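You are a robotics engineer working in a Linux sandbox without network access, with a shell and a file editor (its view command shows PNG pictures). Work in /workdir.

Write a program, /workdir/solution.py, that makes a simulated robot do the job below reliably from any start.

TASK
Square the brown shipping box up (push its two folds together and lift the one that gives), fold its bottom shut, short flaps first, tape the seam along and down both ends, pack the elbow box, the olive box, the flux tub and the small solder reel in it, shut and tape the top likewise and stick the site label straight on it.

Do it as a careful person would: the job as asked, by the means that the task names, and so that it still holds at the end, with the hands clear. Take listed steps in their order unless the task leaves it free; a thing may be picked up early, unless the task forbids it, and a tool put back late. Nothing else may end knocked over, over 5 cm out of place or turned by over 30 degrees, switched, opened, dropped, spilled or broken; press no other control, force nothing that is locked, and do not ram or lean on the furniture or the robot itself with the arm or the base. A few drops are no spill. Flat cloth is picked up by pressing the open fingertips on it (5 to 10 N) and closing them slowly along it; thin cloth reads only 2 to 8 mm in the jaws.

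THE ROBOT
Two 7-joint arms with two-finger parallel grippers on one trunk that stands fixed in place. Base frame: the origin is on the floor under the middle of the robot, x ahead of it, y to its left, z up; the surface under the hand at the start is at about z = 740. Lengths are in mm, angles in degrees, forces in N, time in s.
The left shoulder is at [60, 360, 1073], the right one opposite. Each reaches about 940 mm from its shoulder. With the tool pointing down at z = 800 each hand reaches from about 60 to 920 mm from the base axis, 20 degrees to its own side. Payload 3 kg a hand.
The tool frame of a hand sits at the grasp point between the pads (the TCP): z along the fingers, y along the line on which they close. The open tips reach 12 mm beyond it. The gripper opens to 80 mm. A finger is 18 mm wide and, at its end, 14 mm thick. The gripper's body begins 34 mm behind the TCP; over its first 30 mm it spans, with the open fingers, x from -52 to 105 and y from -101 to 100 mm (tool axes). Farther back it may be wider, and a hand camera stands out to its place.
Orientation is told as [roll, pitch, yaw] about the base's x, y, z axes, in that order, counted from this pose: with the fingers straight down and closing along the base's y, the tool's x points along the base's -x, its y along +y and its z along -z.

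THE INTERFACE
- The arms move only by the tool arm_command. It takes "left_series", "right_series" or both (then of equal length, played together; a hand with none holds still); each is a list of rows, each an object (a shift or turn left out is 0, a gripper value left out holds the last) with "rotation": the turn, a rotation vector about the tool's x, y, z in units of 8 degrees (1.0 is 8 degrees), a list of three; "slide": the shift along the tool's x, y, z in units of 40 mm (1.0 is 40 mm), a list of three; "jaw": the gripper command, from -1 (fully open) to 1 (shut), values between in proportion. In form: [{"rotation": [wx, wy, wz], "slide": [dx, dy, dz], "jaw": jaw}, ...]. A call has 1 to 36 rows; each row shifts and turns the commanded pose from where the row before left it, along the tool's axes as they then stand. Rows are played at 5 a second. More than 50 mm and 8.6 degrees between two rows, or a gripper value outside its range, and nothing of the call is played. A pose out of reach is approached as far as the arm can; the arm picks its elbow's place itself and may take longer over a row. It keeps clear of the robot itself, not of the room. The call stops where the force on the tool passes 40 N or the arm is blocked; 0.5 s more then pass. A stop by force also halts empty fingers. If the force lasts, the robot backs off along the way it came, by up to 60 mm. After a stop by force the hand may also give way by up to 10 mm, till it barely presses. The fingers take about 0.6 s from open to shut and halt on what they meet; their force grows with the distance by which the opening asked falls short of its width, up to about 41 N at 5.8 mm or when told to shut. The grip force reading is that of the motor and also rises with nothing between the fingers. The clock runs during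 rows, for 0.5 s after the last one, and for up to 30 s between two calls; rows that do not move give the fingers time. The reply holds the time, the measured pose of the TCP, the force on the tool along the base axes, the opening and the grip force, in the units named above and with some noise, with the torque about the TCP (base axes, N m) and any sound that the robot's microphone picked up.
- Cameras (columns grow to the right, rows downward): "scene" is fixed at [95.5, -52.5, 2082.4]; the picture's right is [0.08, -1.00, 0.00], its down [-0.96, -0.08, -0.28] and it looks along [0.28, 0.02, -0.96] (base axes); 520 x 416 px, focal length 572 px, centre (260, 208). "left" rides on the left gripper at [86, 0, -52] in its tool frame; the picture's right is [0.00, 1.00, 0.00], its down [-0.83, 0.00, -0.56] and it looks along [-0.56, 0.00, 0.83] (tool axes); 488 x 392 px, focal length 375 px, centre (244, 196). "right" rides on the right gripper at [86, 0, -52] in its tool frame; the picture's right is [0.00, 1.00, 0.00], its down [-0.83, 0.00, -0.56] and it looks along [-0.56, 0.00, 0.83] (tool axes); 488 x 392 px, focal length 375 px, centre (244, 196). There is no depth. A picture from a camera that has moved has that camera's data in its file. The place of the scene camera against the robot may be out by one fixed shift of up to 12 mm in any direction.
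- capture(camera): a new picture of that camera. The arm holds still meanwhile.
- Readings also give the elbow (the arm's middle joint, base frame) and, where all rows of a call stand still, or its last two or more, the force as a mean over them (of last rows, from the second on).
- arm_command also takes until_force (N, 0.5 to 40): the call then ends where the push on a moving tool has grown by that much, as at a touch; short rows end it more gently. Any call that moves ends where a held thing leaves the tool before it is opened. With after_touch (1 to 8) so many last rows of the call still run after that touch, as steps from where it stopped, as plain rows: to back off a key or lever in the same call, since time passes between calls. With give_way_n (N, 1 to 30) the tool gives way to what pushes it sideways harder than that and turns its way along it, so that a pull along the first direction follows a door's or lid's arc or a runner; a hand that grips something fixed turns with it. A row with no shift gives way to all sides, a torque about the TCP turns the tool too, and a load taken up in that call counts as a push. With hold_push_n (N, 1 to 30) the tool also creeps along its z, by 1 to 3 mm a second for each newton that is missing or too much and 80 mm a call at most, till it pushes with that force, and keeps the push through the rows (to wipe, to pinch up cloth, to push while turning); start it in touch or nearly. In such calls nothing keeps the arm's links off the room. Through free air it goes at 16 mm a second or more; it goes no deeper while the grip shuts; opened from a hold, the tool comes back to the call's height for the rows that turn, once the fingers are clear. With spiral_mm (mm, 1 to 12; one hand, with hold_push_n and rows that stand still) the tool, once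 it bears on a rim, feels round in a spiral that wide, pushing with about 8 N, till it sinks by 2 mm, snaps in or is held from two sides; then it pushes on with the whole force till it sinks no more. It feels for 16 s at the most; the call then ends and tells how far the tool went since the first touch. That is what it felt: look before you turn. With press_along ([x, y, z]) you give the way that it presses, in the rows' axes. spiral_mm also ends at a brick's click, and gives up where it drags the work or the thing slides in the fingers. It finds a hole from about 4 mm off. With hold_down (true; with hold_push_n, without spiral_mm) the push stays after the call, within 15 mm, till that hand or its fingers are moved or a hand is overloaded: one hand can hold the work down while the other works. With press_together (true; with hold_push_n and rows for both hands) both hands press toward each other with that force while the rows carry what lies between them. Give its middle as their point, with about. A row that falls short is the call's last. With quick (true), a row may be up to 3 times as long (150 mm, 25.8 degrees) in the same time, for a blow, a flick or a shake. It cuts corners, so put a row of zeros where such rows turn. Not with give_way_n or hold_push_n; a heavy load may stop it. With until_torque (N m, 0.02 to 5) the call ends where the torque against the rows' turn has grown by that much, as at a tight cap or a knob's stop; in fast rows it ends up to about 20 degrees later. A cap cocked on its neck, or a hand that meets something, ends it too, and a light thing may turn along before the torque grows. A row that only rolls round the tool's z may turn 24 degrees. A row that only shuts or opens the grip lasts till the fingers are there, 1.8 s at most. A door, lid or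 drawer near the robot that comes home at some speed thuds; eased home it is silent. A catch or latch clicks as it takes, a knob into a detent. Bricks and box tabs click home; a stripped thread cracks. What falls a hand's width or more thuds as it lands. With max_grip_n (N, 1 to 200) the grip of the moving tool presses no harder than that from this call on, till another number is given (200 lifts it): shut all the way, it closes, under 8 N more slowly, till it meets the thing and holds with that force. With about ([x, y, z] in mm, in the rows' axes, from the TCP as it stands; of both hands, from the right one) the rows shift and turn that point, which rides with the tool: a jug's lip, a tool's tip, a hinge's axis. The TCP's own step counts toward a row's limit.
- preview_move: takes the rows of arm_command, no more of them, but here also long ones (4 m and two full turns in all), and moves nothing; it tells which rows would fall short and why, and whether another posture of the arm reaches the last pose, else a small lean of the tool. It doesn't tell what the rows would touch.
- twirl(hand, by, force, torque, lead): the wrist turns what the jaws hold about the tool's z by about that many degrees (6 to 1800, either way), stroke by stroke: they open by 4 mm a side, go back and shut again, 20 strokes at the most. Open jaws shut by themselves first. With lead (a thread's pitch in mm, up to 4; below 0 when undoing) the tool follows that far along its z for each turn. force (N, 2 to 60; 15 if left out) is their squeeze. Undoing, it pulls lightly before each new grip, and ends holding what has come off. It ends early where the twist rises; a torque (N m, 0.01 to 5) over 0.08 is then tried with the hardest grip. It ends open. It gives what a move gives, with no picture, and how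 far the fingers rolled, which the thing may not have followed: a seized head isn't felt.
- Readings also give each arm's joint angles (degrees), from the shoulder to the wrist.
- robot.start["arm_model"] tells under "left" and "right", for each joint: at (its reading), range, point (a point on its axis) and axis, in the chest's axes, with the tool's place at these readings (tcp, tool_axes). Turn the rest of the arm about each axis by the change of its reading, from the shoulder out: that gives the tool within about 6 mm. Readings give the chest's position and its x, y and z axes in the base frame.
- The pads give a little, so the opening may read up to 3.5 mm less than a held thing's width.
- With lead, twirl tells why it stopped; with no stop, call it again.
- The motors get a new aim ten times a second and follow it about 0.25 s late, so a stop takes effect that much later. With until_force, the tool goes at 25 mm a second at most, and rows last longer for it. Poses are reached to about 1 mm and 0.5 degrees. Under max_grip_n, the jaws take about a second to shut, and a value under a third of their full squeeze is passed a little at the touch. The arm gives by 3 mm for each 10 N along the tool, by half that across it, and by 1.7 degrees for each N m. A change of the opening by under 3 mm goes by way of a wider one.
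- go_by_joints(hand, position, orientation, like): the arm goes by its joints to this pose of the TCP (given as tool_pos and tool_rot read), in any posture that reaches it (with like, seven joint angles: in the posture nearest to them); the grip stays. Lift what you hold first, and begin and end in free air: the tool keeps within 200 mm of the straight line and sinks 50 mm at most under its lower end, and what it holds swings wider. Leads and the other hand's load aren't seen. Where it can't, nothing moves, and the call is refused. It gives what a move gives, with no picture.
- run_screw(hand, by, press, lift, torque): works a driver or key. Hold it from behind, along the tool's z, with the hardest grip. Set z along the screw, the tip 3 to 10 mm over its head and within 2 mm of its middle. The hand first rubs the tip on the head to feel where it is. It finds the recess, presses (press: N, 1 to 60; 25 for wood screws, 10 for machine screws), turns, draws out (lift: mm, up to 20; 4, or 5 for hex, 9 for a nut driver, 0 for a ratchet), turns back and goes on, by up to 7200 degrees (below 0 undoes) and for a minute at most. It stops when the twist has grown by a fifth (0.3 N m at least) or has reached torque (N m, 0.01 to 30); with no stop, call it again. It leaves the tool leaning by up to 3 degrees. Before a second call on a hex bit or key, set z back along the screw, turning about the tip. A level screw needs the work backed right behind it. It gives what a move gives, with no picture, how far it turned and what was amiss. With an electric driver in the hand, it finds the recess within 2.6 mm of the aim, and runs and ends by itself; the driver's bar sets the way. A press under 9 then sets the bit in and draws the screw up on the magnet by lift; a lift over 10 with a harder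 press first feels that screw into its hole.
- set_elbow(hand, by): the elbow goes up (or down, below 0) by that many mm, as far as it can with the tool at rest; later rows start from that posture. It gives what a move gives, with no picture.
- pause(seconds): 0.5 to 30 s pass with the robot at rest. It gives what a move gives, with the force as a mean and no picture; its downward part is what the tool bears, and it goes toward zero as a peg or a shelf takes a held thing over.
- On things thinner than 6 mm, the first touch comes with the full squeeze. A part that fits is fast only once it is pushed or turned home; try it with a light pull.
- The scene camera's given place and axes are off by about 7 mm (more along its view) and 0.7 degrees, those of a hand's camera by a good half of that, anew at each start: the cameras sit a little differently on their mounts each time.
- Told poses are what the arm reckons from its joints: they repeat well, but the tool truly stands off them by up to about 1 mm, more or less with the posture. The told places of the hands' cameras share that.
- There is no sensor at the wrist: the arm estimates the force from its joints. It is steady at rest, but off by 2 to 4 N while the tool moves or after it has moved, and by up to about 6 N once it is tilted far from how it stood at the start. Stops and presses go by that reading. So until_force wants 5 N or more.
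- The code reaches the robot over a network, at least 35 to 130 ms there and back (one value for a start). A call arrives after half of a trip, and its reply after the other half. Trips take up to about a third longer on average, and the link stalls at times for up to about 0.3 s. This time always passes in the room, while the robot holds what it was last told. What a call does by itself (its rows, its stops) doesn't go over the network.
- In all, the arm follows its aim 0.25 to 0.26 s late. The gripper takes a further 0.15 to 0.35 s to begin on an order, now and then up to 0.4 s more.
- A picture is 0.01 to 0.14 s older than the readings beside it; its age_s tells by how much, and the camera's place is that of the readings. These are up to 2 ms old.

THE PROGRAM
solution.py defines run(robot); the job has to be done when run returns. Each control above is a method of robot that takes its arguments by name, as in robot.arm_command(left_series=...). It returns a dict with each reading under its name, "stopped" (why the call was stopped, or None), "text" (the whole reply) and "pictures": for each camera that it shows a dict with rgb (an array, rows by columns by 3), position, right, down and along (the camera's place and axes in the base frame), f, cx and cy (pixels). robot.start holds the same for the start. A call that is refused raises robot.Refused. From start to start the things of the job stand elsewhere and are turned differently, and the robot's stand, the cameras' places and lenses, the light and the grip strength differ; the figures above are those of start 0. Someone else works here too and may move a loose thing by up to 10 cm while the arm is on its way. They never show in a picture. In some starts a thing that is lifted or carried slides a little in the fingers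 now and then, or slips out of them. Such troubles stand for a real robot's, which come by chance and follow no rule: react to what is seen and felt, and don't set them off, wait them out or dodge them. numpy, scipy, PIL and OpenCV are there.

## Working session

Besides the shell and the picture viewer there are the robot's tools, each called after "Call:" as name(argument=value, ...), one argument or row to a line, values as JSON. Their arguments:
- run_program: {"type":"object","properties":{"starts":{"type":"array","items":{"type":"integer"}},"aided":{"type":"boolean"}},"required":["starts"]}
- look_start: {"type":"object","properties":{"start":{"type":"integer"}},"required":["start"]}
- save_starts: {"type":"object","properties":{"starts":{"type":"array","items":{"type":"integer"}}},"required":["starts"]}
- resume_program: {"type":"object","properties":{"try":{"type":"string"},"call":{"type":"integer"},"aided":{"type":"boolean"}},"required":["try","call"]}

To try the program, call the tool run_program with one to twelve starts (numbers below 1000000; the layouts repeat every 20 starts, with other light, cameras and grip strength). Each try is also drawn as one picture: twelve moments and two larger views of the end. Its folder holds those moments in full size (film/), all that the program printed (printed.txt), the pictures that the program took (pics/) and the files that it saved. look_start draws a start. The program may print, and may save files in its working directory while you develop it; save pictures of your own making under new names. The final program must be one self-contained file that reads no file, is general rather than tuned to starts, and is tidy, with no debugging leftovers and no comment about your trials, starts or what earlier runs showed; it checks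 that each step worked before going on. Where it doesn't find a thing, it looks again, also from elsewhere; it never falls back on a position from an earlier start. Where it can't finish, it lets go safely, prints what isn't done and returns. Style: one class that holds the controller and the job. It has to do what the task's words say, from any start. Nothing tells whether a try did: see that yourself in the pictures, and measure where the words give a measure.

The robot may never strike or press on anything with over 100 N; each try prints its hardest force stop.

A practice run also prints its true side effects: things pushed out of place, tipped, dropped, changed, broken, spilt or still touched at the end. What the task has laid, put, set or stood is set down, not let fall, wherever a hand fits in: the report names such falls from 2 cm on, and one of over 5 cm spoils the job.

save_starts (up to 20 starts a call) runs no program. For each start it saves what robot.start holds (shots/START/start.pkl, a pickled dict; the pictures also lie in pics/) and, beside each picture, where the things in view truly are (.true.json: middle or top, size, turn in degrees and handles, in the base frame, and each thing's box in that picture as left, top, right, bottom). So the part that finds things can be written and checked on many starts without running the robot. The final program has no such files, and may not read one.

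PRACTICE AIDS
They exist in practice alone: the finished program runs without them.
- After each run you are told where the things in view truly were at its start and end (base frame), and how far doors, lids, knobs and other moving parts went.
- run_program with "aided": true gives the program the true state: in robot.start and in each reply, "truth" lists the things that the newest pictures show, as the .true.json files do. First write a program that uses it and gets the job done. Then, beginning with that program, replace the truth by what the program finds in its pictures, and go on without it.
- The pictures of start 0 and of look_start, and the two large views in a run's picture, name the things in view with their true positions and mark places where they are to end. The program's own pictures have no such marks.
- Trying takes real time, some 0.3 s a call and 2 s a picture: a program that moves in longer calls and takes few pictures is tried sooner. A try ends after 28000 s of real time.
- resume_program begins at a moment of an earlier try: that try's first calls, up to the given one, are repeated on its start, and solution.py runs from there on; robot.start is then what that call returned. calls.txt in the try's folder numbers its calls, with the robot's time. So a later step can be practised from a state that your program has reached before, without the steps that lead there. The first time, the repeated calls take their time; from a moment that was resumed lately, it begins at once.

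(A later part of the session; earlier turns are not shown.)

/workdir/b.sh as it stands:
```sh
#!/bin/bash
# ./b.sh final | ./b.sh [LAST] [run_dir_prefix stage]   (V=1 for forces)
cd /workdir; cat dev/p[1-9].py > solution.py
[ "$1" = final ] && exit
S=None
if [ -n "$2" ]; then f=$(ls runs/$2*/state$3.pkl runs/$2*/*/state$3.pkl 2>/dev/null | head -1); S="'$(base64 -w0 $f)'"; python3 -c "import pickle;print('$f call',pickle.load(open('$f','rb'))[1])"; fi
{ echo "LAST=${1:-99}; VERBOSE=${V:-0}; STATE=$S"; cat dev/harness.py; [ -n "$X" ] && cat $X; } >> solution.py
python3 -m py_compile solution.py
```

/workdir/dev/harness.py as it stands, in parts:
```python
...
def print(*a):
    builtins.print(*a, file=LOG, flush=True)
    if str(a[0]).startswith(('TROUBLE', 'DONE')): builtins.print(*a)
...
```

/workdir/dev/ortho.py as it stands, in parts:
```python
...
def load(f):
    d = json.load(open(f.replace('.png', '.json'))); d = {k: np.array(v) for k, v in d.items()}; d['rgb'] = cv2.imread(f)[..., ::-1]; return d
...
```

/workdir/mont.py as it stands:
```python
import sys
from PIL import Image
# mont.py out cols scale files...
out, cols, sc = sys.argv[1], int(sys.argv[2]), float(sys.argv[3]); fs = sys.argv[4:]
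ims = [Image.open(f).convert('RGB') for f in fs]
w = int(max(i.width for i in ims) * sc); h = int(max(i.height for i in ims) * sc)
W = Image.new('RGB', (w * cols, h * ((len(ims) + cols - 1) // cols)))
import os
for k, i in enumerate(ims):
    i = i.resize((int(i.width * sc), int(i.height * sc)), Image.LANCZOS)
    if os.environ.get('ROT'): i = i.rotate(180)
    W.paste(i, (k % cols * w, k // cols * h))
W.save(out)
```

```bash
cd /workdir && grep -A12 "== 7" runs/073_start0/log.txt | cut -c1-330; echo; grep -A12 "== 6" runs/073_start5/log.txt | cut -c1-250; echo; tail -8 runs/073_start11/log.txt | cut -c1-250; echo; grep -h "swing\|LIMIT\|reach" runs/073_start1/log.txt | cut -c1-140
```

```text
== 7 turn it upright (call 120)
[121 swing:1182] swing left [-18. -33.  22. 137.  12.  74.  -3.] [-64.  36. 103. 139. 114.  34. -70.]
[122 swing:1182] swing right [-13. -22.  26. 118.   7.  96.  -8.] [-27.  -5. -10. 141.  70. 107. -49.]
[126 quarter_turn:679] LIMIT left [-17.7  78.6  73.1  84.9 142.2 -33.8 -52. ]
[130 quarter_turn:684] left hand out of reach, approached as far as the arm can: row 5 (row 5: joint 5, 6 at its end (1 is at the shoulder); short by 10.0 mm and 0.0 degrees)
[130 quarter_turn:684] LIMIT left [-21.5  66.7  67.5  89.  163.6 -33.3 -64.3]
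[130 quarter_turn:684] [550 -15 911] [-22  67  68  89 164 -33 -64] [ 370  400 1169] [ 550 -349  922] [ -6  13  -8 130  56  68  38] [ 209 -388 1363]
TROUBLE turn it upright a pose was out of reach ['turn_upright:697', 'quarter_turn:684', 'move_both:268']

== 6 turn it on its side (call 121)
[125] found box [ 376.6 -212.1  -75.6] true [378.0, -210.0, 921.0] -165.0 bbf=53 btf=1 bw=91 fbf=53 lbf=89 lw=89 rbf=90 rw=89
[126 swing:1182] swing left [ 42. -34. -28. 136. -16.  75.  23.] [ 25.  40.   4.  71.  66. 106.   0.]
[128 travel:290] right hand out of reach, approached as far as the arm can: row 32 (row 32: the arm would meet the robot's body; short by 10.0 mm and 0.0 degrees)
[128 travel:290] LIMIT right [ 143.8  -67.6  -17.   173.8  -60.2  138.9 -105. ]
[128 travel:290] [ 544 -117 1110] [ 25  40   4  71  66 105   0] [ 300  244 1261] [ 186 -209 1121] [ 144  -68  -17  174  -60  139 -105] [ 286 -495 1266]
[129 travel:296] right hand out of reach, approached as far as the arm can: row 8 (row 8: the arm would meet the robot's body; short by 10.0 mm and 0.0 degrees)
[129 travel:296] [ 544 -117 1110] [ 25  40   4  71  66 105   0] [ 300  244 1261] [ 186 -209 1121] [ 144  -68  -17  174  -60  139 -105] [ 285 -496 1267]
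TROUBLE turn it on its side the right hand found no way: it found no way there; nothing moved ['turn_on_its_side:694', 'quarter_turn:675', 'reach:314', 'travel:298', 'swing:1182']

== 1 make room (call 6)
[9] found box [ 474.1 -171.8    4.2] true [425.0, -90.0, 828.0] -86.0 bw=178 lw=2 rw=2
[11] found tape gun [ 517.9 -441.4    1.7] true [518.0, -442.0, 769.0] 2.0 
[19] found tape gun [ 517.2 -511.7    1.3] true [519.0, -512.0, 769.0] 1.0 
== 2 square the box up (call 19)
[21] found box [ 474.2 -172.3    4.4] true [425.0, -90.0, 828.0] -86.0 bw=178 lw=2 rw=2
[28 square_up:636] STOP stopped in row 6 (left hand): the force on the tool passed its limit at 41 N (the readings are from after the  [494.7 -44.6 927.4] [ 492.5 -288.9  912.5]
TROUBLE square the box up stopped in row 6 (left hand): the force on the tool passed its limit at 41 N (the readings are from after the stop); the commanded pose is now the measured one ['square_up:636', 'move_both:268']

[38 swing:1182] swing left [-20. -33.  24. 136.  14.  75.  -4.] [-44.  30.  91. 122. 140.  14. -58.]
[39 swing:1182] swing right [ -0. -15.  13. 114.   2.  96.  -3.] [-28.  -8.  -7. 139.  73.  88. -15.]
[69 swing:1182] swing right [-32.   5.   5. 102.  -0.  87.   0.] [  72.  -49.  -88.  115.  -51.   75. -183.]
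[78 sight_gun:1192] gun reach 268.4 [-19.   32.5 266.2] grip 40.8
[81 swing:1182] swing left [-59. -36. 117. 108. -18.  58. -76.] [ 92.  22. -28. 105. -40.  67. -64.]
[118 swing:1182] swing left [ 46. -35. -30. 136. -18.  76.  25.] [-71.  43. 112. 138. 118.   9. -44.]
[119 swing:1182] swing right [ 34. -10.  -9. 107.  -1.  98.   1.] [-26. -30.   1. 159.  83.  78. -11.]
[131 swing:1182] swing left [-17. -32.  21. 136.  11.  75.  -2.] [-54.  35.  95. 132. 112.  33. -68.]
[132 swing:1182] swing right [ -9. -15.  20. 114.   4.  96.  -4.] [-36.   0.  -2. 135.  70. 109. -49.]
[230 swing:1182] swing right [-37.   6.  11. 101.  -1.  88.   1.] [  73.  -49.  -88.  115.  -51.   76. -182.]
[239 sight_gun:1192] gun reach 269.1 [-19.6  32.5 266.8] grip 41.0
[242 swing:1182] swing left [-67. -44. 127. 104. -15.  58. -70.] [ 86.  31. -20. 102. -39.  66. -55.]
[281 travel:290] left hand out of reach, approached as far as the arm can: row 11 (row 11: the arm is stretched; short by 7.0 mm and 0.0 deg
[282 travel:296] left hand out of reach, approached as far as the arm can: row 2 (row 2: the arm is stretched; short by 12.0 mm and 1.0 degr
[287 swing:1182] swing right [ 36.  -4.  -6. 120.  -1.  65.  30.] [  25.  -10.    7.  138.  -92.   20. -161.]
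```

```bash
cd /workdir && grep -A45 "== 5" runs/073_start5/log.txt | cut -c1-150 | head -42; ls runs/073_start11/film | tail -3; python3 mont.py /tmp/m.png 2 1 $(ls runs/073_start11/film/* | tail -4)
```

```text
== 5 tape its bottom (call 61)
[63] found box [ 492.2 -201.9   -4.2] true [491.0, -204.0, 921.0] -94.0 bbf=53 bw=88 fbf=52 lbf=89 lw=92 rbf=90 rw=92
[65] found tape gun [ 452.1 -638.9    5.5] true [450.0, -638.0, 769.0] 5.0 
[66 swing:1182] swing right [-34. -16.  -1. 126.  -0.  85.  -0.] [  40.  -54.  -71.  136.  -52.   76. -188.]
[73 take_gun:820] STOP stopped in row 9 (right hand): touch [ 449.8  299.6 1149.4] [ 525.7 -649.8 1019.8]
[75 sight_gun:1192] gun reach 267.2 [-23.4  32.5 264.4] grip 25.9
[78 swing:1182] swing left [-61. -42. 121.  98. -13.  65. -77.] [ 93.  28. -25.  97. -36.  72. -64.]
[80 run_tape:938] roller [-161.1   40. ] [-160.1   41.4    1.9] 21.8 [ 0.1 -0.3 -4.8] [ 2.2 -0.7  0. ] 
[83 start_tape:891] roller [-146.1  -48. ] [-146.7  -48.2    1.3] 21.8 [-0.5 -0.6 -4.1] [ 3.4 -0.3 13.2] 
[84 start_tape:894] roller [-118.1  -48. ] [-127.1  -48.9   -0.1] 22.2 [ 0.1  3.  -4.7] [ 2.3 -0.7 12.4] 
[85 start_tape:894] roller [-118.1  -48. ] [-127.7  -49.3    0.4] 22.6 [-0.2  3.3 -3.9] [ 2.1 -0.5 12.9] 
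[86 start_tape:902] roller [-118.1   -4. ] [-126.1   -5.2   -0. ] 22.6 [ 0.4  2.7 -5.1] [ 2.6 -0.8 12.9] 
[87 start_tape:904] roller [-114.1   13. ] [-117.9   12.4   -0.1] 22.6 [-0.6  1.2 -2.3] [ 2.6 -1.2 12.9] 
[88 start_tape:909] roller [-98.1   5.   -3. ] [-109.9    6.8    0.8] 23.4 [0.2 3.4 0.2] [ 3.  -0.9 13.7] rip
[90 run_tape:943] roller [ 60.   4. -25.] [57.2  4.5  2.1] 21.8 [-2.3  2.6 -2.7] [-0.4 -2.6  1.6] 
[93 end_tape:917] roller [105.   0. -74.] [103.8  -1.7   0.3] 21.8 [-5.6 -1.  -2.3] [-0.1  0.1 10.6] 
[94 end_tape:919] roller [138.1  -2.  -74. ] [136.7  -0.6   0.8] 21.8 [-6.4 -2.2 -3.3] [ 0.   0.4 11.1] 
[95 end_tape:919] roller [144.1  -2.  -74. ] [142.1  -1.2   0.4] 21.8 [-4.4 -1.1 -4. ] [ 0.5  1.  12. ] 
[96 end_tape:919] roller [150.1  -2.  -74. ] [148.3  -1.4   0.4] 21.8 [-3.8 -0.6 -3.6] [ 1.2 -0.8 11.3] 
[97 end_tape:924] roller [132.1  -2.  -74. ] [130.2  -0.8   0.8] 21.8 [-3.5 -1.9 -3.8] [ 2.5 -1.4  9.7] 
[98 end_tape:924] roller [130.1  -2.  -74. ] [128.5  -1.1   0.4] 21.8 [-4.3 -1.6 -3.8] [ 1.7 -1.1 10.5] 
[99 end_tape:924] roller [128.1  -2.  -74. ] [126.6  -0.8   1.3] 21.8 [-4.1 -1.5 -4.2] [ 1.8 -1.  10.2] 
[100 end_tape:924] roller [126.1  -2.  -74. ] [124.4  -0.8   1.2] 21.8 [-4.3 -2.  -4.9] [ 2.1 -0.9  9.5] 
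[101 end_tape:924] roller [124.1  -2.  -74. ] [122.2  -0.7   1.1] 21.8 [-5.1 -2.8 -4.5] [2.  0.1 9.2] 
[102 end_tape:924] roller [122.1  -2.  -74. ] [119.8  -0.7   0.8] 21.8 [-4.9 -2.1 -4.9] [ 2.2 -0.4  8.8] 
[103 end_tape:924] roller [120.1  -2.  -74. ] [118.5  -0.6   0.4] 21.8 [-4.4 -2.  -4.3] [ 1.8 -0.5  8.7] 
[104 end_tape:924] roller [118.1  -2.  -74. ] [115.8  -0.7   0.4] 21.8 [-4.4 -1.8 -4.3] [1.6 0.  9.5] 
[105 end_tape:927] roller [118.1 -34.  -74. ] [115.8 -33.2   1.5] 21.8 [-5.8 -1.2 -4. ] [ 0.9 -0.3  9.6] 
[106 end_tape:928] roller [115.1 -46.  -41. ] [111.6 -45.    2.2] 22.2 [-1.9 -1.4 -3.2] [ 1.  -0.5  9.5] 
[107 end_tape:929] roller [201.1 -48.  -37. ] [199.3 -47.2   1.2] 22.2 [-3.  -1.6 -5.3] [ 0.2  0.3 10.7] 
[108 run_tape:948] roller [256.1  20.  -20. ] [253.8  20.4  -0.7] 22.2 [-2.2 -1.3 -4.8] [ 0.4 -0.7  9.8] 
== 6 turn it on its side (call 121)
[125] found box [ 376.6 -212.1  -75.6] true [378.0, -210.0, 921.0] -165.0 bbf=53 btf=1 bw=91 fbf=53 lbf=89 lw=89 rbf=90 rw=89
[126 swing:1182] swing left [ 42. -34. -28. 136. -16.  75.  23.] [ 25.  40.   4.  71.  66. 106.   0.]
[128 travel:290] right hand out of reach, approached as far as the arm can: row 32 (row 32: the arm would meet the robot's body; short by 10.0 mm and 
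[128 travel:290] LIMIT right [ 143.8  -67.6  -17.   173.8  -60.2  138.9 -105. ]
[128 travel:290] [ 544 -117 1110] [ 25  40   4  71  66 105   0] [ 300  244 1261] [ 186 -209 1121] [ 144  -68  -17  174  -60  139 -105] [ 286 -495 1266
[129 travel:296] right hand out of reach, approached as far as the arm can: row 8 (row 8: the arm would meet the robot's body; short by 10.0 mm and 0.
[129 travel:296] [ 544 -117 1110] [ 25  40   4  71  66 105   0] [ 300  244 1261] [ 186 -209 1121] [ 144  -68  -17  174  -60  139 -105] [ 285 -496 1267
TROUBLE turn it on its side the right hand found no way: it found no way there; nothing moved ['turn_on_its_side:694', 'quarter_turn:675', 'reach:314'
09_46s.png
10_56s.png
11_57s.png
```

View /tmp/m.png

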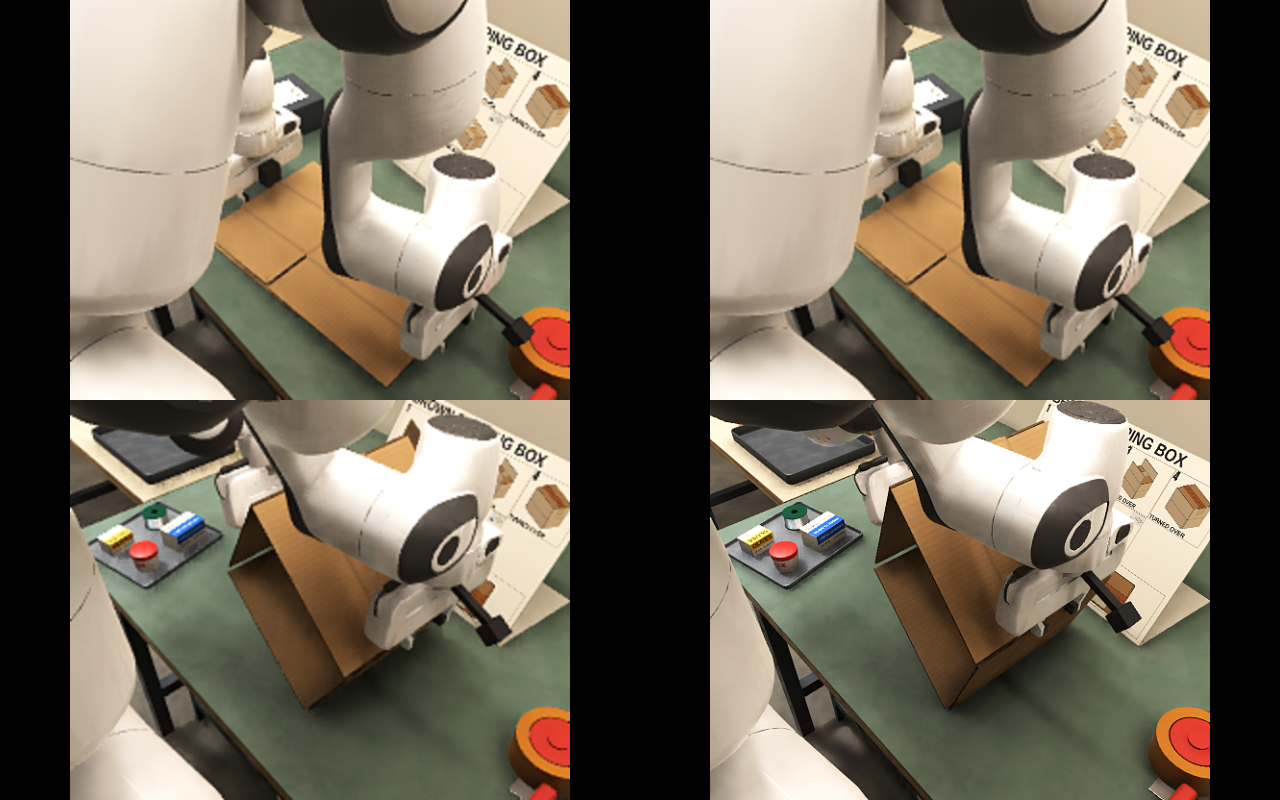

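```bash
cd /workdir && grep -h "gun reach" runs/073_start*/log.txt; grep -h "start_tape:894\|end_tape:924" runs/073_start{0,1,6,19}/log.txt | cut -c1-130 | awk '{print}' | head -60; ls runs/073_start5/pics | head -30; cat dev/ortho.py
```

```text
[67 sight_gun:1192] gun reach 266.1 [-25.7  32.5 263. ] grip 40.5
[78 sight_gun:1192] gun reach 268.4 [-19.   32.5 266.2] grip 40.8
[239 sight_gun:1192] gun reach 269.1 [-19.6  32.5 266.8] grip 41.0
[87 sight_gun:1192] gun reach 268.7 [-20.6  32.5 266.3] grip 37.5
[75 sight_gun:1192] gun reach 267.2 [-23.4  32.5 264.4] grip 25.9
[79 sight_gun:1192] gun reach 269.9 [ -9.7  32.5 268.9] grip 42.4
[76 start_tape:894] roller [-118.1  -48. ] [-129.   -48.3   -0.6] 22.0 [-0.1  4.3 -3.7] [ 0.9  0.3 16.9] rip
[86 end_tape:924] roller [132.1  -2.  -74. ] [139.1 -12.2  -0.5] 22.1 [-0.6 -3.7 -6.8] [ 0.9 -1.  11.7] 
[87 end_tape:924] roller [130.1  -2.  -74. ] [138.  -12.5  -0.1] 22.3 [-0.1 -4.8 -6.5] [ 0.5 -0.5 11.6] rip
[88 end_tape:924] roller [128.1  -2.  -74. ] [136.3 -13.4  -0.6] 22.5 [ 0.2 -5.4 -6.6] [-0.1 -0.1 11.4] 
[87 start_tape:894] roller [-118.1  -48. ] [-130.   -48.4    0. ] 22.1 [-0.1  4.4 -2.1] [ 2.  -0.5 17.3] rip
[97 end_tape:924] roller [132.1  -2.  -74. ] [138.3 -12.1   1. ] 22.1 [ 1.  -4.2 -2.6] [-0.6  2.3 12.8] rip
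[98 end_tape:924] roller [130.1  -2.  -74. ] [136.3 -12.4   0.3] 22.4 [ 1.2 -4.5 -2.5] [-0.7  2.8 12.9] 
[248 start_tape:894] roller [-118.1  -48. ] [-128.3  -47.8    1. ] 22.1 [-0.9  4.8 -2.8] [ 5.  -0.5 16.8] rip
[258 end_tape:924] roller [132.1  -2.  -74. ] [139.8 -11.9   0.9] 22.1 [ 1.1 -4.1 -2.9] [-2.8  4.3 10.3] rip
[259 end_tape:924] roller [130.1  -2.  -74. ] [137.8 -12.1   1.4] 22.4 [ 1.1 -5.  -3.3] [-3.1  4.4 10.7] rip
[88 start_tape:894] roller [-118.1  -48. ] [-130.3  -48.2    0.4] 22.0 [-1.   4.7 -5.3] [ 0.7  0.2 17.4] rip
[98 end_tape:924] roller [132.1  -2.  -74. ] [137.7 -10.3   0.5] 22.0 [ 1.  -7.1 -2.7] [ 0.6  2.1 13.5] 
[99 end_tape:924] roller [130.1  -2.  -74. ] [137.7 -12.6   0.6] 22.0 [  1.  -10.8  -4.2] [ 1.2  1.7 12. ] rip
[100 end_tape:924] roller [128.1  -2.  -74. ] [136.1 -13.    0.8] 22.0 [ 0.5 -7.6 -2.7] [ 1.3  3.3 12.1] 
[101 end_tape:924] roller [126.1  -2.  -74. ] [134.5 -13.1   0.9] 22.2 [ 2.5 -8.7 -3.3] [ 1.4  3.3 12.6] rip
[102 end_tape:924] roller [124.1  -2.  -74. ] [132.7 -14.2   0.8] 22.5 [ 2.1 -8.8 -1.5] [ 1.9  3.1 12.7] 
[96 start_tape:894] roller [-118.1  -48. ] [-129.   -48.1   -0.9] 22.0 [ 0.9  3.2 -4.8] [ 3.  -1.1 11.4] rip
[106 end_tape:924] roller [132.1  -2.  -74. ] [139.  -10.8  -0.7] 22.0 [-2.5 -6.2 -3.1] [ 1.4  3.9 12.7] rip
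[107 end_tape:924] roller [130.1  -2.  -74. ] [137.  -10.9  -0.7] 22.2 [-0.4 -6.7 -1.9] [ 1.5  3.8 12.2] 
[108 end_tape:924] roller [128.1  -2.  -74. ] [135.8 -10.8  -0.7] 22.4 [-1.9 -7.  -2.1] [ 1.8  3.4 12.5] rip
000_left.json
000_left.png
000_right.json
000_right.png
000_scene.json
000_scene.png
002_left.json
002_left.png
003_right.json
003_right.png
006_left.json
006_left.png
007_right.json
007_right.png
010_right.json
010_right.png
013_right.json
013_right.png
023_right.json
023_right.png
026_right.json
026_right.png
045_right.json
045_right.png
063_right.json
063_right.png
082_right.json
082_right.png
084_right.json
084_right.png
import json, numpy as np, cv2
def load(f):
    d = json.load(open(f.replace('.png', '.json'))); d = {k: np.array(v) for k, v in d.items()}; d['rgb'] = cv2.imread(f)[..., ::-1]; return d
def proj(p, P):
    q = P - p['position']; z = q @ p['along']
    return np.stack([p['cx'] + p['f'] * (q @ p['right']) / z, p['cy'] + p['f'] * (q @ p['down']) / z], -1)
def ortho(p, O, ex, ey, xr, yr, s=3, grid=10):
    xs = np.arange(xr[0], xr[1], 1 / s); ys = np.arange(yr[1], yr[0], -1 / s)
    P = np.array(O) + xs[None, :, None] * np.array(ex) + ys[:, None, None] * np.array(ey)
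    uv = proj(p, P).astype(np.float32) - 0.5
    im = np.ascontiguousarray(cv2.remap(p['rgb'], uv[..., 0], uv[..., 1], cv2.INTER_CUBIC)[..., ::-1])
    if grid:
        for x in range(int(np.ceil(xr[0] / grid)) * grid, xr[1], grid):
            for y in range(int(np.ceil(yr[0] / grid)) * grid, yr[1], grid):
                cv2.circle(im, (int((x - xr[0]) * s), int((yr[1] - y) * s)), 1 if x % 50 or y % 50 else 3, (255, 255, 0), -1)
            if x % 50 == 0: cv2.putText(im, str(x), (int((x - xr[0]) * s), 12), 0, 0.45, (255, 255, 255))
        for y in range(int(np.ceil(yr[0] / 50)) * 50, yr[1], 50): cv2.putText(im, str(y), (0, int((yr[1] - y) * s)), 0, 0.45, (255, 255, 255))
    return im
```

```bash
cd /workdir && cat > dev/x.py <<'E'
def run(robot):
    out=[]
    for k in range(2):
        r=robot.arm_command(left_series=[{'jaw':1}]+[{}]*6,right_series=[{'jaw':1}]+[{}]*6)
        out.append((r['left_finger_force'],r['right_finger_force']))
    print('DONE',out)
E
X=dev/x.py ./b.sh; python3 - <<'E'
import pickle
for i in (0,5,6,17):
    s=pickle.load(open(f'/workdir/shots/{i}/start.pkl','rb'))
    print(i,[k for k in s if 'tool' not in k][:30] if i==0 else '',s['text'][:0], s['right_finger_force'])
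s=pickle.load(open(f'/workdir/shots/5/start.pkl','rb')); print(s['text'][:1500])
E
```

```text
0 ['stopped', 'text', 't', 'left_ft_force', 'left_wrist_torque', 'left_finger_gap', 'left_finger_force', 'left_joint angles', 'left_elbow', 'right_ft_force', 'right_wrist_torque', 'right_finger_gap', 'right_finger_force', 'right_joint angles', 'right_elbow', 'chest position', 'chest axes', 'pictures', 'arm_model']  0.0
5   0.1
6   0.1
17   0.1
t: 0.0
left_tool_pos: [548.9, 123.8, 1041.5]
left_tool_rot: [0.0, 0.0, 0.1]
left_ft_force: [0.0, 0.0, 0.0]
left_wrist_torque: [0.0, 0.0, 0.0]
left_finger_gap: 80.0
left_finger_force: 0.1
left_joint angles: [20.6, 1.0, 5.2, 121.8, -0.1, 57.2, 25.9]
left_elbow: [139.0, 322.0, 1388.0]
right_tool_pos: [582.2, -369.8, 1059.9]
right_tool_rot: [0.0, 0.0, 0.0]
right_ft_force: [0.0, 0.0, 0.0]
right_wrist_torque: [0.0, 0.0, 0.0]
right_finger_gap: 80.0
right_finger_force: 0.1
right_joint angles: [-1.2, -3.6, 0.1, 124.6, 0.0, 59.0, -1.1]
right_elbow: [122.1, -360.9, 1393.9]
chest position: [-0.0, 0.1, 1073.1]
chest axes: [[1.0, 0.0004, 0.0], [-0.0004, 1.0, 0.0], [0.0, 0.0, 1.0]]
```

Call:
run_program(
  starts=[5,25,2,3,7,8],
  aided=true,
)

```text
start 5: the program ran to its end; ended at 5 s after 2 calls; force stops 0; side effects: none; picture: runs/074_start5/film.png
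truly, at the start (base frame, mm): elbow box middle [335.0, 120.0, 764.0], turned 68.0 degrees; brown shipping box inside top [389.0, -219.0, 828.0], turned -83.0 degrees; olive box middle [455.0, 177.0, 760.0], turned 68.0 degrees; flux tub middle [373.0, 213.0, 764.0], turned 68.0 degrees; small solder reel middle [417.0, 82.0, 759.0], turned 68.0 degrees; site label middle [597.0, 27.0, 815.0], turned -69.0 degrees; label feeder middle [621.0, 36.0, 777.0], turned -69.0 degrees; brown shipping box back top flap middle [546.0, -372.0, 752.0], turned to 0.0 degrees (shut 90.0, open 0.0); brown shipping box back wall middle [453.0, -383.0, 752.0], turned to 178.0 degrees (shut 90.0, open 0.0); order tray middle [394.0, 145.0, 746.0], turned 68.0 degrees; brown shipping box front top flap middle [526.0, -203.0, 742.0], turned to 0.0 degrees (shut 90.0, open 0.0); brown shipping box left top flap middle [518.0, -168.0, 749.0], turned to 0.0 degrees (shut 90.0, open 0.0); brown shipping box back bottom flap middle [360.0, -394.0, 752.0], turned to 0.0 degrees (shut 90.0, open 0.0); brown shipping box left wall middle [429.0, -179.0, 749.0], turned to 2.0 degrees (shut 90.0, open 0.0); red tape gun middle [451.0, -627.0, 769.0], turned 13.0 degrees; shipping box leaflet middle [865.0, -195.0, 873.0], turned -86.0 degrees
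truly, at the end (base frame, mm): elbow box middle [335.0, 120.0, 764.0], turned 68.0 degrees; brown shipping box inside top [389.0, -219.0, 828.0], turned -83.0 degrees; olive box middle [455.0, 177.0, 760.0], turned 68.0 degrees; flux tub middle [373.0, 213.0, 764.0], turned 68.0 degrees; small solder reel middle [417.0, 82.0, 759.0], turned 68.0 degrees; site label middle [597.0, 27.0, 815.0], turned -69.0 degrees; label feeder middle [621.0, 36.0, 777.0], turned -69.0 degrees; brown shipping box back top flap middle [546.0, -372.0, 752.0], turned to 0.0 degrees (shut 90.0, open 0.0); brown shipping box back wall middle [453.0, -383.0, 752.0], turned to 178.0 degrees (shut 90.0, open 0.0); order tray middle [394.0, 145.0, 746.0], turned 68.0 degrees; brown shipping box front top flap middle [526.0, -203.0, 742.0], turned to 0.0 degrees (shut 90.0, open 0.0); brown shipping box left top flap middle [518.0, -168.0, 749.0], turned to 0.0 degrees (shut 90.0, open 0.0); brown shipping box back bottom flap middle [360.0, -394.0, 752.0], turned to 0.0 degrees (shut 90.0, open 0.0); brown shipping box left wall middle [429.0, -179.0, 749.0], turned to 2.0 degrees (shut 90.0, open 0.0); red tape gun middle [451.0, -627.0, 769.0], turned 13.0 degrees; shipping box leaflet middle [865.0, -195.0, 873.0], turned -86.0 degrees
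truly, parts that move: brown shipping box back top flap turns from 90 (shut) to 0 (open) degrees: 0 at the start, 0 to 0 on the way, 0 at the end; brown shipping box back wall turns from 90 (shut) to 0 (open) degrees: 178 at the start, 178 to 178 on the way, 178 at the end; brown shipping box front top flap turns from 90 (shut) to 0 (open) degrees: 0 at the start, 0 to 0 on the way, 0 at the end; brown shipping box left top flap turns from 90 (shut) to 0 (open) degrees: 0 at the start, 0 to 0 on the way, 0 at the end; brown shipping box back bottom flap turns from 90 (shut) to 0 (open) degrees: 0 at the start, 0 to 0 on the way, 0 at the end; brown shipping box left wall turns from 90 (shut) to 0 (open) degrees: 2 at the start, 2 to 2 on the way, 2 at the end
DONE [(19.7, 20.4), (20.6, 20.7)]

start 25: the program ran to its end; ended at 5 s after 2 calls; force stops 0; side effects: none; picture: runs/074_start25/film.png
truly, at the start (base frame, mm): elbow box middle [335.0, 120.0, 764.0], turned 68.0 degrees; brown shipping box inside top [389.0, -219.0, 828.0], turned -83.0 degrees; olive box middle [455.0, 177.0, 760.0], turned 68.0 degrees; flux tub middle [373.0, 213.0, 764.0], turned 68.0 degrees; small solder reel middle [417.0, 82.0, 759.0], turned 68.0 degrees; site label middle [597.0, 27.0, 815.0], turned -69.0 degrees; brown shipping box back top flap middle [546.0, -372.0, 752.0], turned to 0.0 degrees (shut 90.0, open 0.0); brown shipping box back wall middle [453.0, -383.0, 752.0], turned to 178.0 degrees (shut 90.0, open 0.0); order tray middle [394.0, 145.0, 746.0], turned 68.0 degrees; label feeder middle [621.0, 36.0, 777.0], turned -69.0 degrees; brown shipping box front top flap middle [526.0, -203.0, 742.0], turned to 0.0 degrees (shut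 90.0, open 0.0); brown shipping box left top flap middle [518.0, -168.0, 749.0], turned to 0.0 degrees (shut 90.0, open 0.0); brown shipping box back bottom flap middle [360.0, -394.0, 752.0], turned to 0.0 degrees (shut 90.0, open 0.0); brown shipping box left wall middle [429.0, -179.0, 749.0], turned to 2.0 degrees (shut 90.0, open 0.0); brown shipping box front bottom flap middle [340.0, -225.0, 742.0], turned to 0.0 degrees (shut 90.0, open 0.0); brown shipping box left bottom flap middle [339.0, -190.0, 749.0], turned to 0.0 degrees (shut 90.0, open 0.0)
truly, at the end (base frame, mm): elbow box middle [335.0, 120.0, 764.0], turned 68.0 degrees; brown shipping box inside top [389.0, -219.0, 828.0], turned -83.0 degrees; olive box middle [455.0, 177.0, 760.0], turned 68.0 degrees; flux tub middle [373.0, 213.0, 764.0], turned 68.0 degrees; small solder reel middle [417.0, 82.0, 759.0], turned 68.0 degrees; site label middle [597.0, 27.0, 815.0], turned -69.0 degrees; brown shipping box back top flap middle [546.0, -372.0, 752.0], turned to 0.0 degrees (shut 90.0, open 0.0); brown shipping box back wall middle [453.0, -383.0, 752.0], turned to 178.0 degrees (shut 90.0, open 0.0); order tray middle [394.0, 145.0, 746.0], turned 68.0 degrees; label feeder middle [621.0, 36.0, 777.0], turned -69.0 degrees; brown shipping box front top flap middle [526.0, -203.0, 742.0], turned to 0.0 degrees (shut 90.0, open 0.0); brown shipping box left top flap middle [518.0, -168.0, 749.0], turned to 0.0 degrees (shut 90.0, open 0.0); brown shipping box back bottom flap middle [360.0, -394.0, 752.0], turned to 0.0 degrees (shut 90.0, open 0.0); brown shipping box left wall middle [429.0, -179.0, 749.0], turned to 2.0 degrees (shut 90.0, open 0.0); brown shipping box front bottom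 flap middle [340.0, -225.0, 742.0], turned to 0.0 degrees (shut 90.0, open 0.0); brown shipping box left bottom flap middle [339.0, -190.0, 749.0], turned to 0.0 degrees (shut 90.0, open 0.0)
truly, parts that move: brown shipping box back top flap turns from 90 (shut) to 0 (open) degrees: 0 at the start, 0 to 0 on the way, 0 at the end; brown shipping box back wall turns from 90 (shut) to 0 (open) degrees: 178 at the start, 178 to 178 on the way, 178 at the end; brown shipping box front top flap turns from 90 (shut) to 0 (open) degrees: 0 at the start, 0 to 0 on the way, 0 at the end; brown shipping box left top flap turns from 90 (shut) to 0 (open) degrees: 0 at the start, 0 to 0 on the way, 0 at the end; brown shipping box back bottom flap turns from 90 (shut) to 0 (open) degrees: 0 at the start, 0 to 0 on the way, 0 at the end; brown shipping box left wall turns from 90 (shut) to 0 (open) degrees: 2 at the start, 2 to 2 on the way, 2 at the end; brown shipping box front bottom flap turns from 90 (shut) to 0 (open) degrees: 0 at the start, 0 to 0 on the way, 0 at the end; brown shipping box left bottom flap turns from 90 (shut) to 0 (open) degrees: 0 at the start, 0 to 0 on the way, 0 at the end
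DONE [(21.7, 24.6), (22.4, 25.3)]

start 2: the program ran to its end; ended at 5 s after 2 calls; force stops 0; side effects: none; picture: runs/074_start2/film.png
truly, at the start (base frame, mm): elbow box middle [415.0, 194.0, 764.0], turned 76.0 degrees; brown shipping box inside top [458.0, -36.0, 828.0], turned -98.0 degrees; olive box middle [525.0, 267.0, 760.0], turned 76.0 degrees; flux tub middle [438.0, 291.0, 764.0], turned 76.0 degrees; small solder reel middle [501.0, 167.0, 759.0], turned 76.0 degrees; site label middle [675.0, 143.0, 815.0], turned -80.0 degrees; brown shipping box front top flap middle [595.0, -56.0, 742.0], turned to 0.0 degrees (shut 90.0, open 0.0); brown shipping box back top flap middle [572.0, -224.0, 752.0], turned to 0.0 degrees (shut 90.0, open 0.0); brown shipping box left top flap middle [597.0, -20.0, 749.0], turned to 0.0 degrees (shut 90.0, open 0.0); brown shipping box left wall middle [507.0, -8.0, 749.0], turned to 2.0 degrees (shut 90.0, open 0.0); brown shipping box back wall middle [479.0, -211.0, 752.0], turned to 178.0 degrees (shut 90.0, open 0.0); shipping box leaflet middle [915.0, -111.0, 873.0], turned -98.0 degrees; order tray middle [469.0, 227.0, 746.0], turned 76.0 degrees; brown shipping box front bottom flap middle [410.0, -30.0, 742.0], turned to 0.0 degrees (shut 90.0, open 0.0); brown shipping box left bottom flap middle [418.0, 5.0, 749.0], turned to 0.0 degrees (shut 90.0, open 0.0); brown shipping box back bottom flap middle [386.0, -198.0, 752.0], turned to 0.0 degrees (shut 90.0, open 0.0)
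truly, at the end (base frame, mm): elbow box middle [415.0, 194.0, 764.0], turned 76.0 degrees; brown shipping box inside top [458.0, -36.0, 828.0], turned -98.0 degrees; olive box middle [525.0, 267.0, 760.0], turned 76.0 degrees; flux tub middle [438.0, 291.0, 764.0], turned 76.0 degrees; small solder reel middle [501.0, 167.0, 759.0], turned 76.0 degrees; site label middle [675.0, 143.0, 815.0], turned -80.0 degrees; brown shipping box front top flap middle [595.0, -56.0, 742.0], turned to 0.0 degrees (shut 90.0, open 0.0); brown shipping box back top flap middle [572.0, -224.0, 752.0], turned to 0.0 degrees (shut 90.0, open 0.0); brown shipping box left top flap middle [597.0, -20.0, 749.0], turned to 0.0 degrees (shut 90.0, open 0.0); brown shipping box left wall middle [507.0, -8.0, 749.0], turned to 2.0 degrees (shut 90.0, open 0.0); brown shipping box back wall middle [479.0, -211.0, 752.0], turned to 178.0 degrees (shut 90.0, open 0.0); shipping box leaflet middle [915.0, -111.0, 873.0], turned -98.0 degrees; order tray middle [469.0, 227.0, 746.0], turned 76.0 degrees; brown shipping box front bottom flap middle [410.0, -30.0, 742.0], turned to 0.0 degrees (shut 90.0, open 0.0); brown shipping box left bottom flap middle [418.0, 5.0, 749.0], turned to 0.0 degrees (shut 90.0, open 0.0); brown shipping box back bottom flap middle [386.0, -198.0, 752.0], turned to 0.0 degrees (shut 90.0, open 0.0)
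truly, parts that move: brown shipping box front top flap turns from 90 (shut) to 0 (open) degrees: 0 at the start, 0 to 0 on the way, 0 at the end; brown shipping box back top flap turns from 90 (shut) to 0 (open) degrees: 0 at the start, 0 to 0 on the way, 0 at the end; brown shipping box left top flap turns from 90 (shut) to 0 (open) degrees: 0 at the start, 0 to 0 on the way, 0 at the end; brown shipping box left wall turns from 90 (shut) to 0 (open) degrees: 2 at the start, 2 to 2 on the way, 2 at the end; brown shipping box back wall turns from 90 (shut) to 0 (open) degrees: 178 at the start, 178 to 178 on the way, 178 at the end; brown shipping box front bottom flap turns from 90 (shut) to 0 (open) degrees: 0 at the start, 0 to 0 on the way, 0 at the end; brown shipping box left bottom flap turns from 90 (shut) to 0 (open) degrees: 0 at the start, 0 to 0 on the way, 0 at the end; brown shipping box back bottom flap turns from 90 (shut) to 0 (open) degrees: 0 at the start, 0 to 0 on the way, 0 at the end
DONE [(25.1, 25.3), (25.2, 24.5)]

start 3: the program ran to its end; ended at 5 s after 2 calls; force stops 0; side effects: none; picture: runs/074_start3/film.png
truly, at the start (base frame, mm): elbow box middle [404.0, 86.0, 764.0], turned 96.0 degrees; brown shipping box inside top [401.0, -185.0, 828.0], turned -74.0 degrees; olive box middle [484.0, 192.0, 760.0], turned 96.0 degrees; flux tub middle [394.0, 186.0, 764.0], turned 96.0 degrees; small solder reel middle [494.0, 91.0, 759.0], turned 96.0 degrees; site label middle [663.0, 139.0, 815.0], turned -66.0 degrees; label feeder middle [686.0, 149.0, 777.0], turned -66.0 degrees; order tray middle [444.0, 136.0, 746.0], turned 96.0 degrees; brown shipping box back top flap middle [580.0, -311.0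, 752.0], turned to 0.0 degrees (shut 90.0, open 0.0); brown shipping box back wall middle [490.0, -337.0, 752.0], turned to 178.0 degrees (shut 90.0, open 0.0); shipping box leaflet middle [870.0, -298.0, 873.0], turned -103.0 degrees; brown shipping box back bottom flap middle [399.0, -362.0, 752.0], turned to 0.0 degrees (shut 90.0, open 0.0); red tape gun middle [533.0, -552.0, 769.0], turned -18.0 degrees; brown shipping box front top flap middle [535.0, -148.0, 742.0], turned to 0.0 degrees (shut 90.0, open 0.0); brown shipping box left top flap middle [521.0, -115.0, 749.0], turned to 0.0 degrees (shut 90.0, open 0.0); brown shipping box left wall middle [435.0, -139.0, 749.0], turned to 2.0 degrees (shut 90.0, open 0.0)
truly, at the end (base frame, mm): elbow box middle [404.0, 86.0, 764.0], turned 96.0 degrees; brown shipping box inside top [401.0, -185.0, 828.0], turned -74.0 degrees; olive box middle [484.0, 192.0, 760.0], turned 96.0 degrees; flux tub middle [394.0, 186.0, 764.0], turned 96.0 degrees; small solder reel middle [494.0, 91.0, 759.0], turned 96.0 degrees; site label middle [663.0, 139.0, 815.0], turned -66.0 degrees; label feeder middle [686.0, 149.0, 777.0], turned -66.0 degrees; order tray middle [444.0, 136.0, 746.0], turned 96.0 degrees; brown shipping box back top flap middle [580.0, -311.0, 752.0], turned to 0.0 degrees (shut 90.0, open 0.0); brown shipping box back wall middle [490.0, -337.0, 752.0], turned to 178.0 degrees (shut 90.0, open 0.0); shipping box leaflet middle [870.0, -298.0, 873.0], turned -103.0 degrees; brown shipping box back bottom flap middle [399.0, -362.0, 752.0], turned to 0.0 degrees (shut 90.0, open 0.0); red tape gun middle [533.0, -552.0, 769.0], turned -18.0 degrees; brown shipping box front top flap middle [535.0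, -148.0, 742.0], turned to 0.0 degrees (shut 90.0, open 0.0); brown shipping box left top flap middle [521.0, -115.0, 749.0], turned to 0.0 degrees (shut 90.0, open 0.0); brown shipping box left wall middle [435.0, -139.0, 749.0], turned to 2.0 degrees (shut 90.0, open 0.0)
truly, parts that move: brown shipping box back top flap turns from 90 (shut) to 0 (open) degrees: 0 at the start, 0 to 0 on the way, 0 at the end; brown shipping box back wall turns from 90 (shut) to 0 (open) degrees: 178 at the start, 178 to 178 on the way, 178 at the end; brown shipping box back bottom flap turns from 90 (shut) to 0 (open) degrees: 0 at the start, 0 to 0 on the way, 0 at the end; brown shipping box front top flap turns from 90 (shut) to 0 (open) degrees: 0 at the start, 0 to 0 on the way, 0 at the end; brown shipping box left top flap turns from 90 (shut) to 0 (open) degrees: 0 at the start, 0 to 0 on the way, 0 at the end; brown shipping box left wall turns from 90 (shut) to 0 (open) degrees: 2 at the start, 2 to 2 on the way, 2 at the end
DONE [(19.7, 16.3), (19.6, 16.2)]

start 7: the program ran to its end; ended at 5 s after 2 calls; force stops 0; side effects: none; picture: runs/074_start7/film.png
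truly, at the start (base frame, mm): elbow box middle [401.0, 276.0, 764.0], turned -23.0 degrees; brown shipping box inside top [419.0, -178.0, 828.0], turned -64.0 degrees; olive box middle [456.0, 155.0, 760.0], turned -23.0 degrees; flux tub middle [493.0, 237.0, 764.0], turned -23.0 degrees; small solder reel middle [362.0, 194.0, 759.0], turned -23.0 degrees; site label middle [638.0, 89.0, 815.0], turned -62.0 degrees; order tray middle [425.0, 217.0, 746.0], turned -23.0 degrees; label feeder middle [661.0, 101.0, 777.0], turned -62.0 degrees; shipping box leaflet middle [831.0, -236.0, 873.0], turned -83.0 degrees; brown shipping box back top flap middle [618.0, -270.0, 752.0], turned to 0.0 degrees (shut 90.0, open 0.0); brown shipping box back wall middle [534.0, -311.0, 752.0], turned to 178.0 degrees (shut 90.0, open 0.0); brown shipping box front top flap middle [544.0, -117.0, 742.0], turned to 0.0 degrees (shut 90.0, open 0.0); brown shipping box left top flap middle [525.0, -87.0, 749.0], turned to 0.0 degrees (shut 90.0, open 0.0); brown shipping box left wall middle [444.0, -127.0, 749.0], turned to 2.0 degrees (shut 90.0, open 0.0); brown shipping box back bottom flap middle [449.0, -352.0, 752.0], turned to 0.0 degrees (shut 90.0, open 0.0); brown shipping box front bottom flap middle [375.0, -199.0, 742.0], turned to 0.0 degrees (shut 90.0, open 0.0)
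truly, at the end (base frame, mm): elbow box middle [401.0, 276.0, 764.0], turned -23.0 degrees; brown shipping box inside top [419.0, -178.0, 828.0], turned -64.0 degrees; olive box middle [456.0, 155.0, 760.0], turned -23.0 degrees; flux tub middle [493.0, 237.0, 764.0], turned -23.0 degrees; small solder reel middle [362.0, 194.0, 759.0], turned -23.0 degrees; site label middle [638.0, 89.0, 815.0], turned -62.0 degrees; order tray middle [425.0, 217.0, 746.0], turned -23.0 degrees; label feeder middle [661.0, 101.0, 777.0], turned -62.0 degrees; shipping box leaflet middle [831.0, -236.0, 873.0], turned -83.0 degrees; brown shipping box back top flap middle [618.0, -270.0, 752.0], turned to 0.0 degrees (shut 90.0, open 0.0); brown shipping box back wall middle [534.0, -311.0, 752.0], turned to 178.0 degrees (shut 90.0, open 0.0); brown shipping box front top flap middle [544.0, -117.0, 742.0], turned to 0.0 degrees (shut 90.0, open 0.0); brown shipping box left top flap middle [525.0, -87.0, 749.0], turned to 0.0 degrees (shut 90.0, open 0.0); brown shipping box left wall middle [444.0, -127.0, 749.0], turned to 2.0 degrees (shut 90.0, open 0.0); brown shipping box back bottom flap middle [449.0, -352.0, 752.0], turned to 0.0 degrees (shut 90.0, open 0.0); brown shipping box front bottom flap middle [375.0, -199.0, 742.0], turned to 0.0 degrees (shut 90.0, open 0.0)
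truly, parts that move: brown shipping box back top flap turns from 90 (shut) to 0 (open) degrees: 0 at the start, 0 to 0 on the way, 0 at the end; brown shipping box back wall turns from 90 (shut) to 0 (open) degrees: 178 at the start, 178 to 178 on the way, 178 at the end; brown shipping box front top flap turns from 90 (shut) to 0 (open) degrees: 0 at the start, 0 to 0 on the way, 0 at the end; brown shipping box left top flap turns from 90 (shut) to 0 (open) degrees: 0 at the start, 0 to 0 on the way, 0 at the end; brown shipping box left wall turns from 90 (shut) to 0 (open) degrees: 2 at the start, 2 to 2 on the way, 2 at the end; brown shipping box back bottom flap turns from 90 (shut) to 0 (open) degrees: 0 at the start, 0 to 0 on the way, 0 at the end; brown shipping box front bottom flap turns from 90 (shut) to 0 (open) degrees: 0 at the start, 0 to 0 on the way, 0 at the end
DONE [(18.8, 18.4), (18.9, 18.9)]

start 8: the program ran to its end; ended at 5 s after 2 calls; force stops 0; side effects: none; picture: runs/074_start8/film.png
truly, at the start (base frame, mm): elbow box middle [491.0, 230.0, 764.0], turned -85.0 degrees; brown shipping box inside top [433.0, -124.0, 828.0], turned -80.0 degrees; olive box middle [411.0, 125.0, 760.0], turned -85.0 degrees; flux tub middle [501.0, 131.0, 764.0], turned -85.0 degrees; small solder reel middle [401.0, 227.0, 759.0], turned -85.0 degrees; site label middle [628.0, 160.0, 815.0], turned -104.0 degrees; brown shipping box back top flap middle [599.0, -267.0, 752.0], turned to 0.0 degrees (shut 90.0, open 0.0); brown shipping box back wall middle [507.0, -283.0, 752.0], turned to 178.0 degrees (shut 90.0, open 0.0); label feeder middle [653.0, 154.0, 777.0], turned -104.0 degrees; brown shipping box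 back bottom flap middle [415.0, -300.0, 752.0], turned to 0.0 degrees (shut 90.0, open 0.0); brown shipping box front top flap middle [570.0, -100.0, 742.0], turned to 0.0 degrees (shut 90.0, open 0.0); brown shipping box left top flap middle [560.0, -66.0, 749.0], turned to 0.0 degrees (shut 90.0, open 0.0); brown shipping box left wall middle [471.0, -82.0, 749.0], turned to 2.0 degrees (shut 90.0, open 0.0); red tape gun middle [477.0, -483.0, 769.0], turned -26.0 degrees; shipping box leaflet middle [853.0, -142.0, 873.0], turned -90.0 degrees; order tray middle [451.0, 181.0, 746.0], turned -85.0 degrees
truly, at the end (base frame, mm): elbow box middle [491.0, 230.0, 764.0], turned -85.0 degrees; brown shipping box inside top [433.0, -124.0, 828.0], turned -80.0 degrees; olive box middle [411.0, 125.0, 760.0], turned -85.0 degrees; flux tub middle [501.0, 131.0, 764.0], turned -85.0 degrees; small solder reel middle [401.0, 227.0, 759.0], turned -85.0 degrees; site label middle [628.0, 160.0, 815.0], turned -104.0 degrees; brown shipping box back top flap middle [599.0, -267.0, 752.0], turned to 0.0 degrees (shut 90.0, open 0.0); brown shipping box back wall middle [507.0, -283.0, 752.0], turned to 178.0 degrees (shut 90.0, open 0.0); label feeder middle [653.0, 154.0, 777.0], turned -104.0 degrees; brown shipping box front top flap middle [570.0, -100.0, 742.0], turned to 0.0 degrees (shut 90.0, open 0.0); brown shipping box back bottom flap middle [415.0, -300.0, 752.0], turned to 0.0 degrees (shut 90.0, open 0.0); brown shipping box left top flap middle [560.0, -66.0, 749.0], turned to 0.0 degrees (shut 90.0, open 0.0); brown shipping box left wall middle [471.0, -82.0, 749.0], turned to 2.0 degrees (shut 90.0, open 0.0); red tape gun middle [477.0, -483.0,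 769.0], turned -26.0 degrees; shipping box leaflet middle [853.0, -142.0, 873.0], turned -90.0 degrees; order tray middle [451.0, 181.0, 746.0], turned -85.0 degrees
truly, parts that move: brown shipping box back top flap turns from 90 (shut) to 0 (open) degrees: 0 at the start, 0 to 0 on the way, 0 at the end; brown shipping box back wall turns from 90 (shut) to 0 (open) degrees: 178 at the start, 178 to 178 on the way, 178 at the end; brown shipping box back bottom flap turns from 90 (shut) to 0 (open) degrees: 0 at the start, 0 to 0 on the way, 0 at the end; brown shipping box front top flap turns from 90 (shut) to 0 (open) degrees: 0 at the start, 0 to 0 on the way, 0 at the end; brown shipping box left top flap turns from 90 (shut) to 0 (open) degrees: 0 at the start, 0 to 0 on the way, 0 at the end; brown shipping box left wall turns from 90 (shut) to 0 (open) degrees: 2 at the start, 2 to 2 on the way, 2 at the end
DONE [(25.3, 26.2), (25.6, 27.0)]
```

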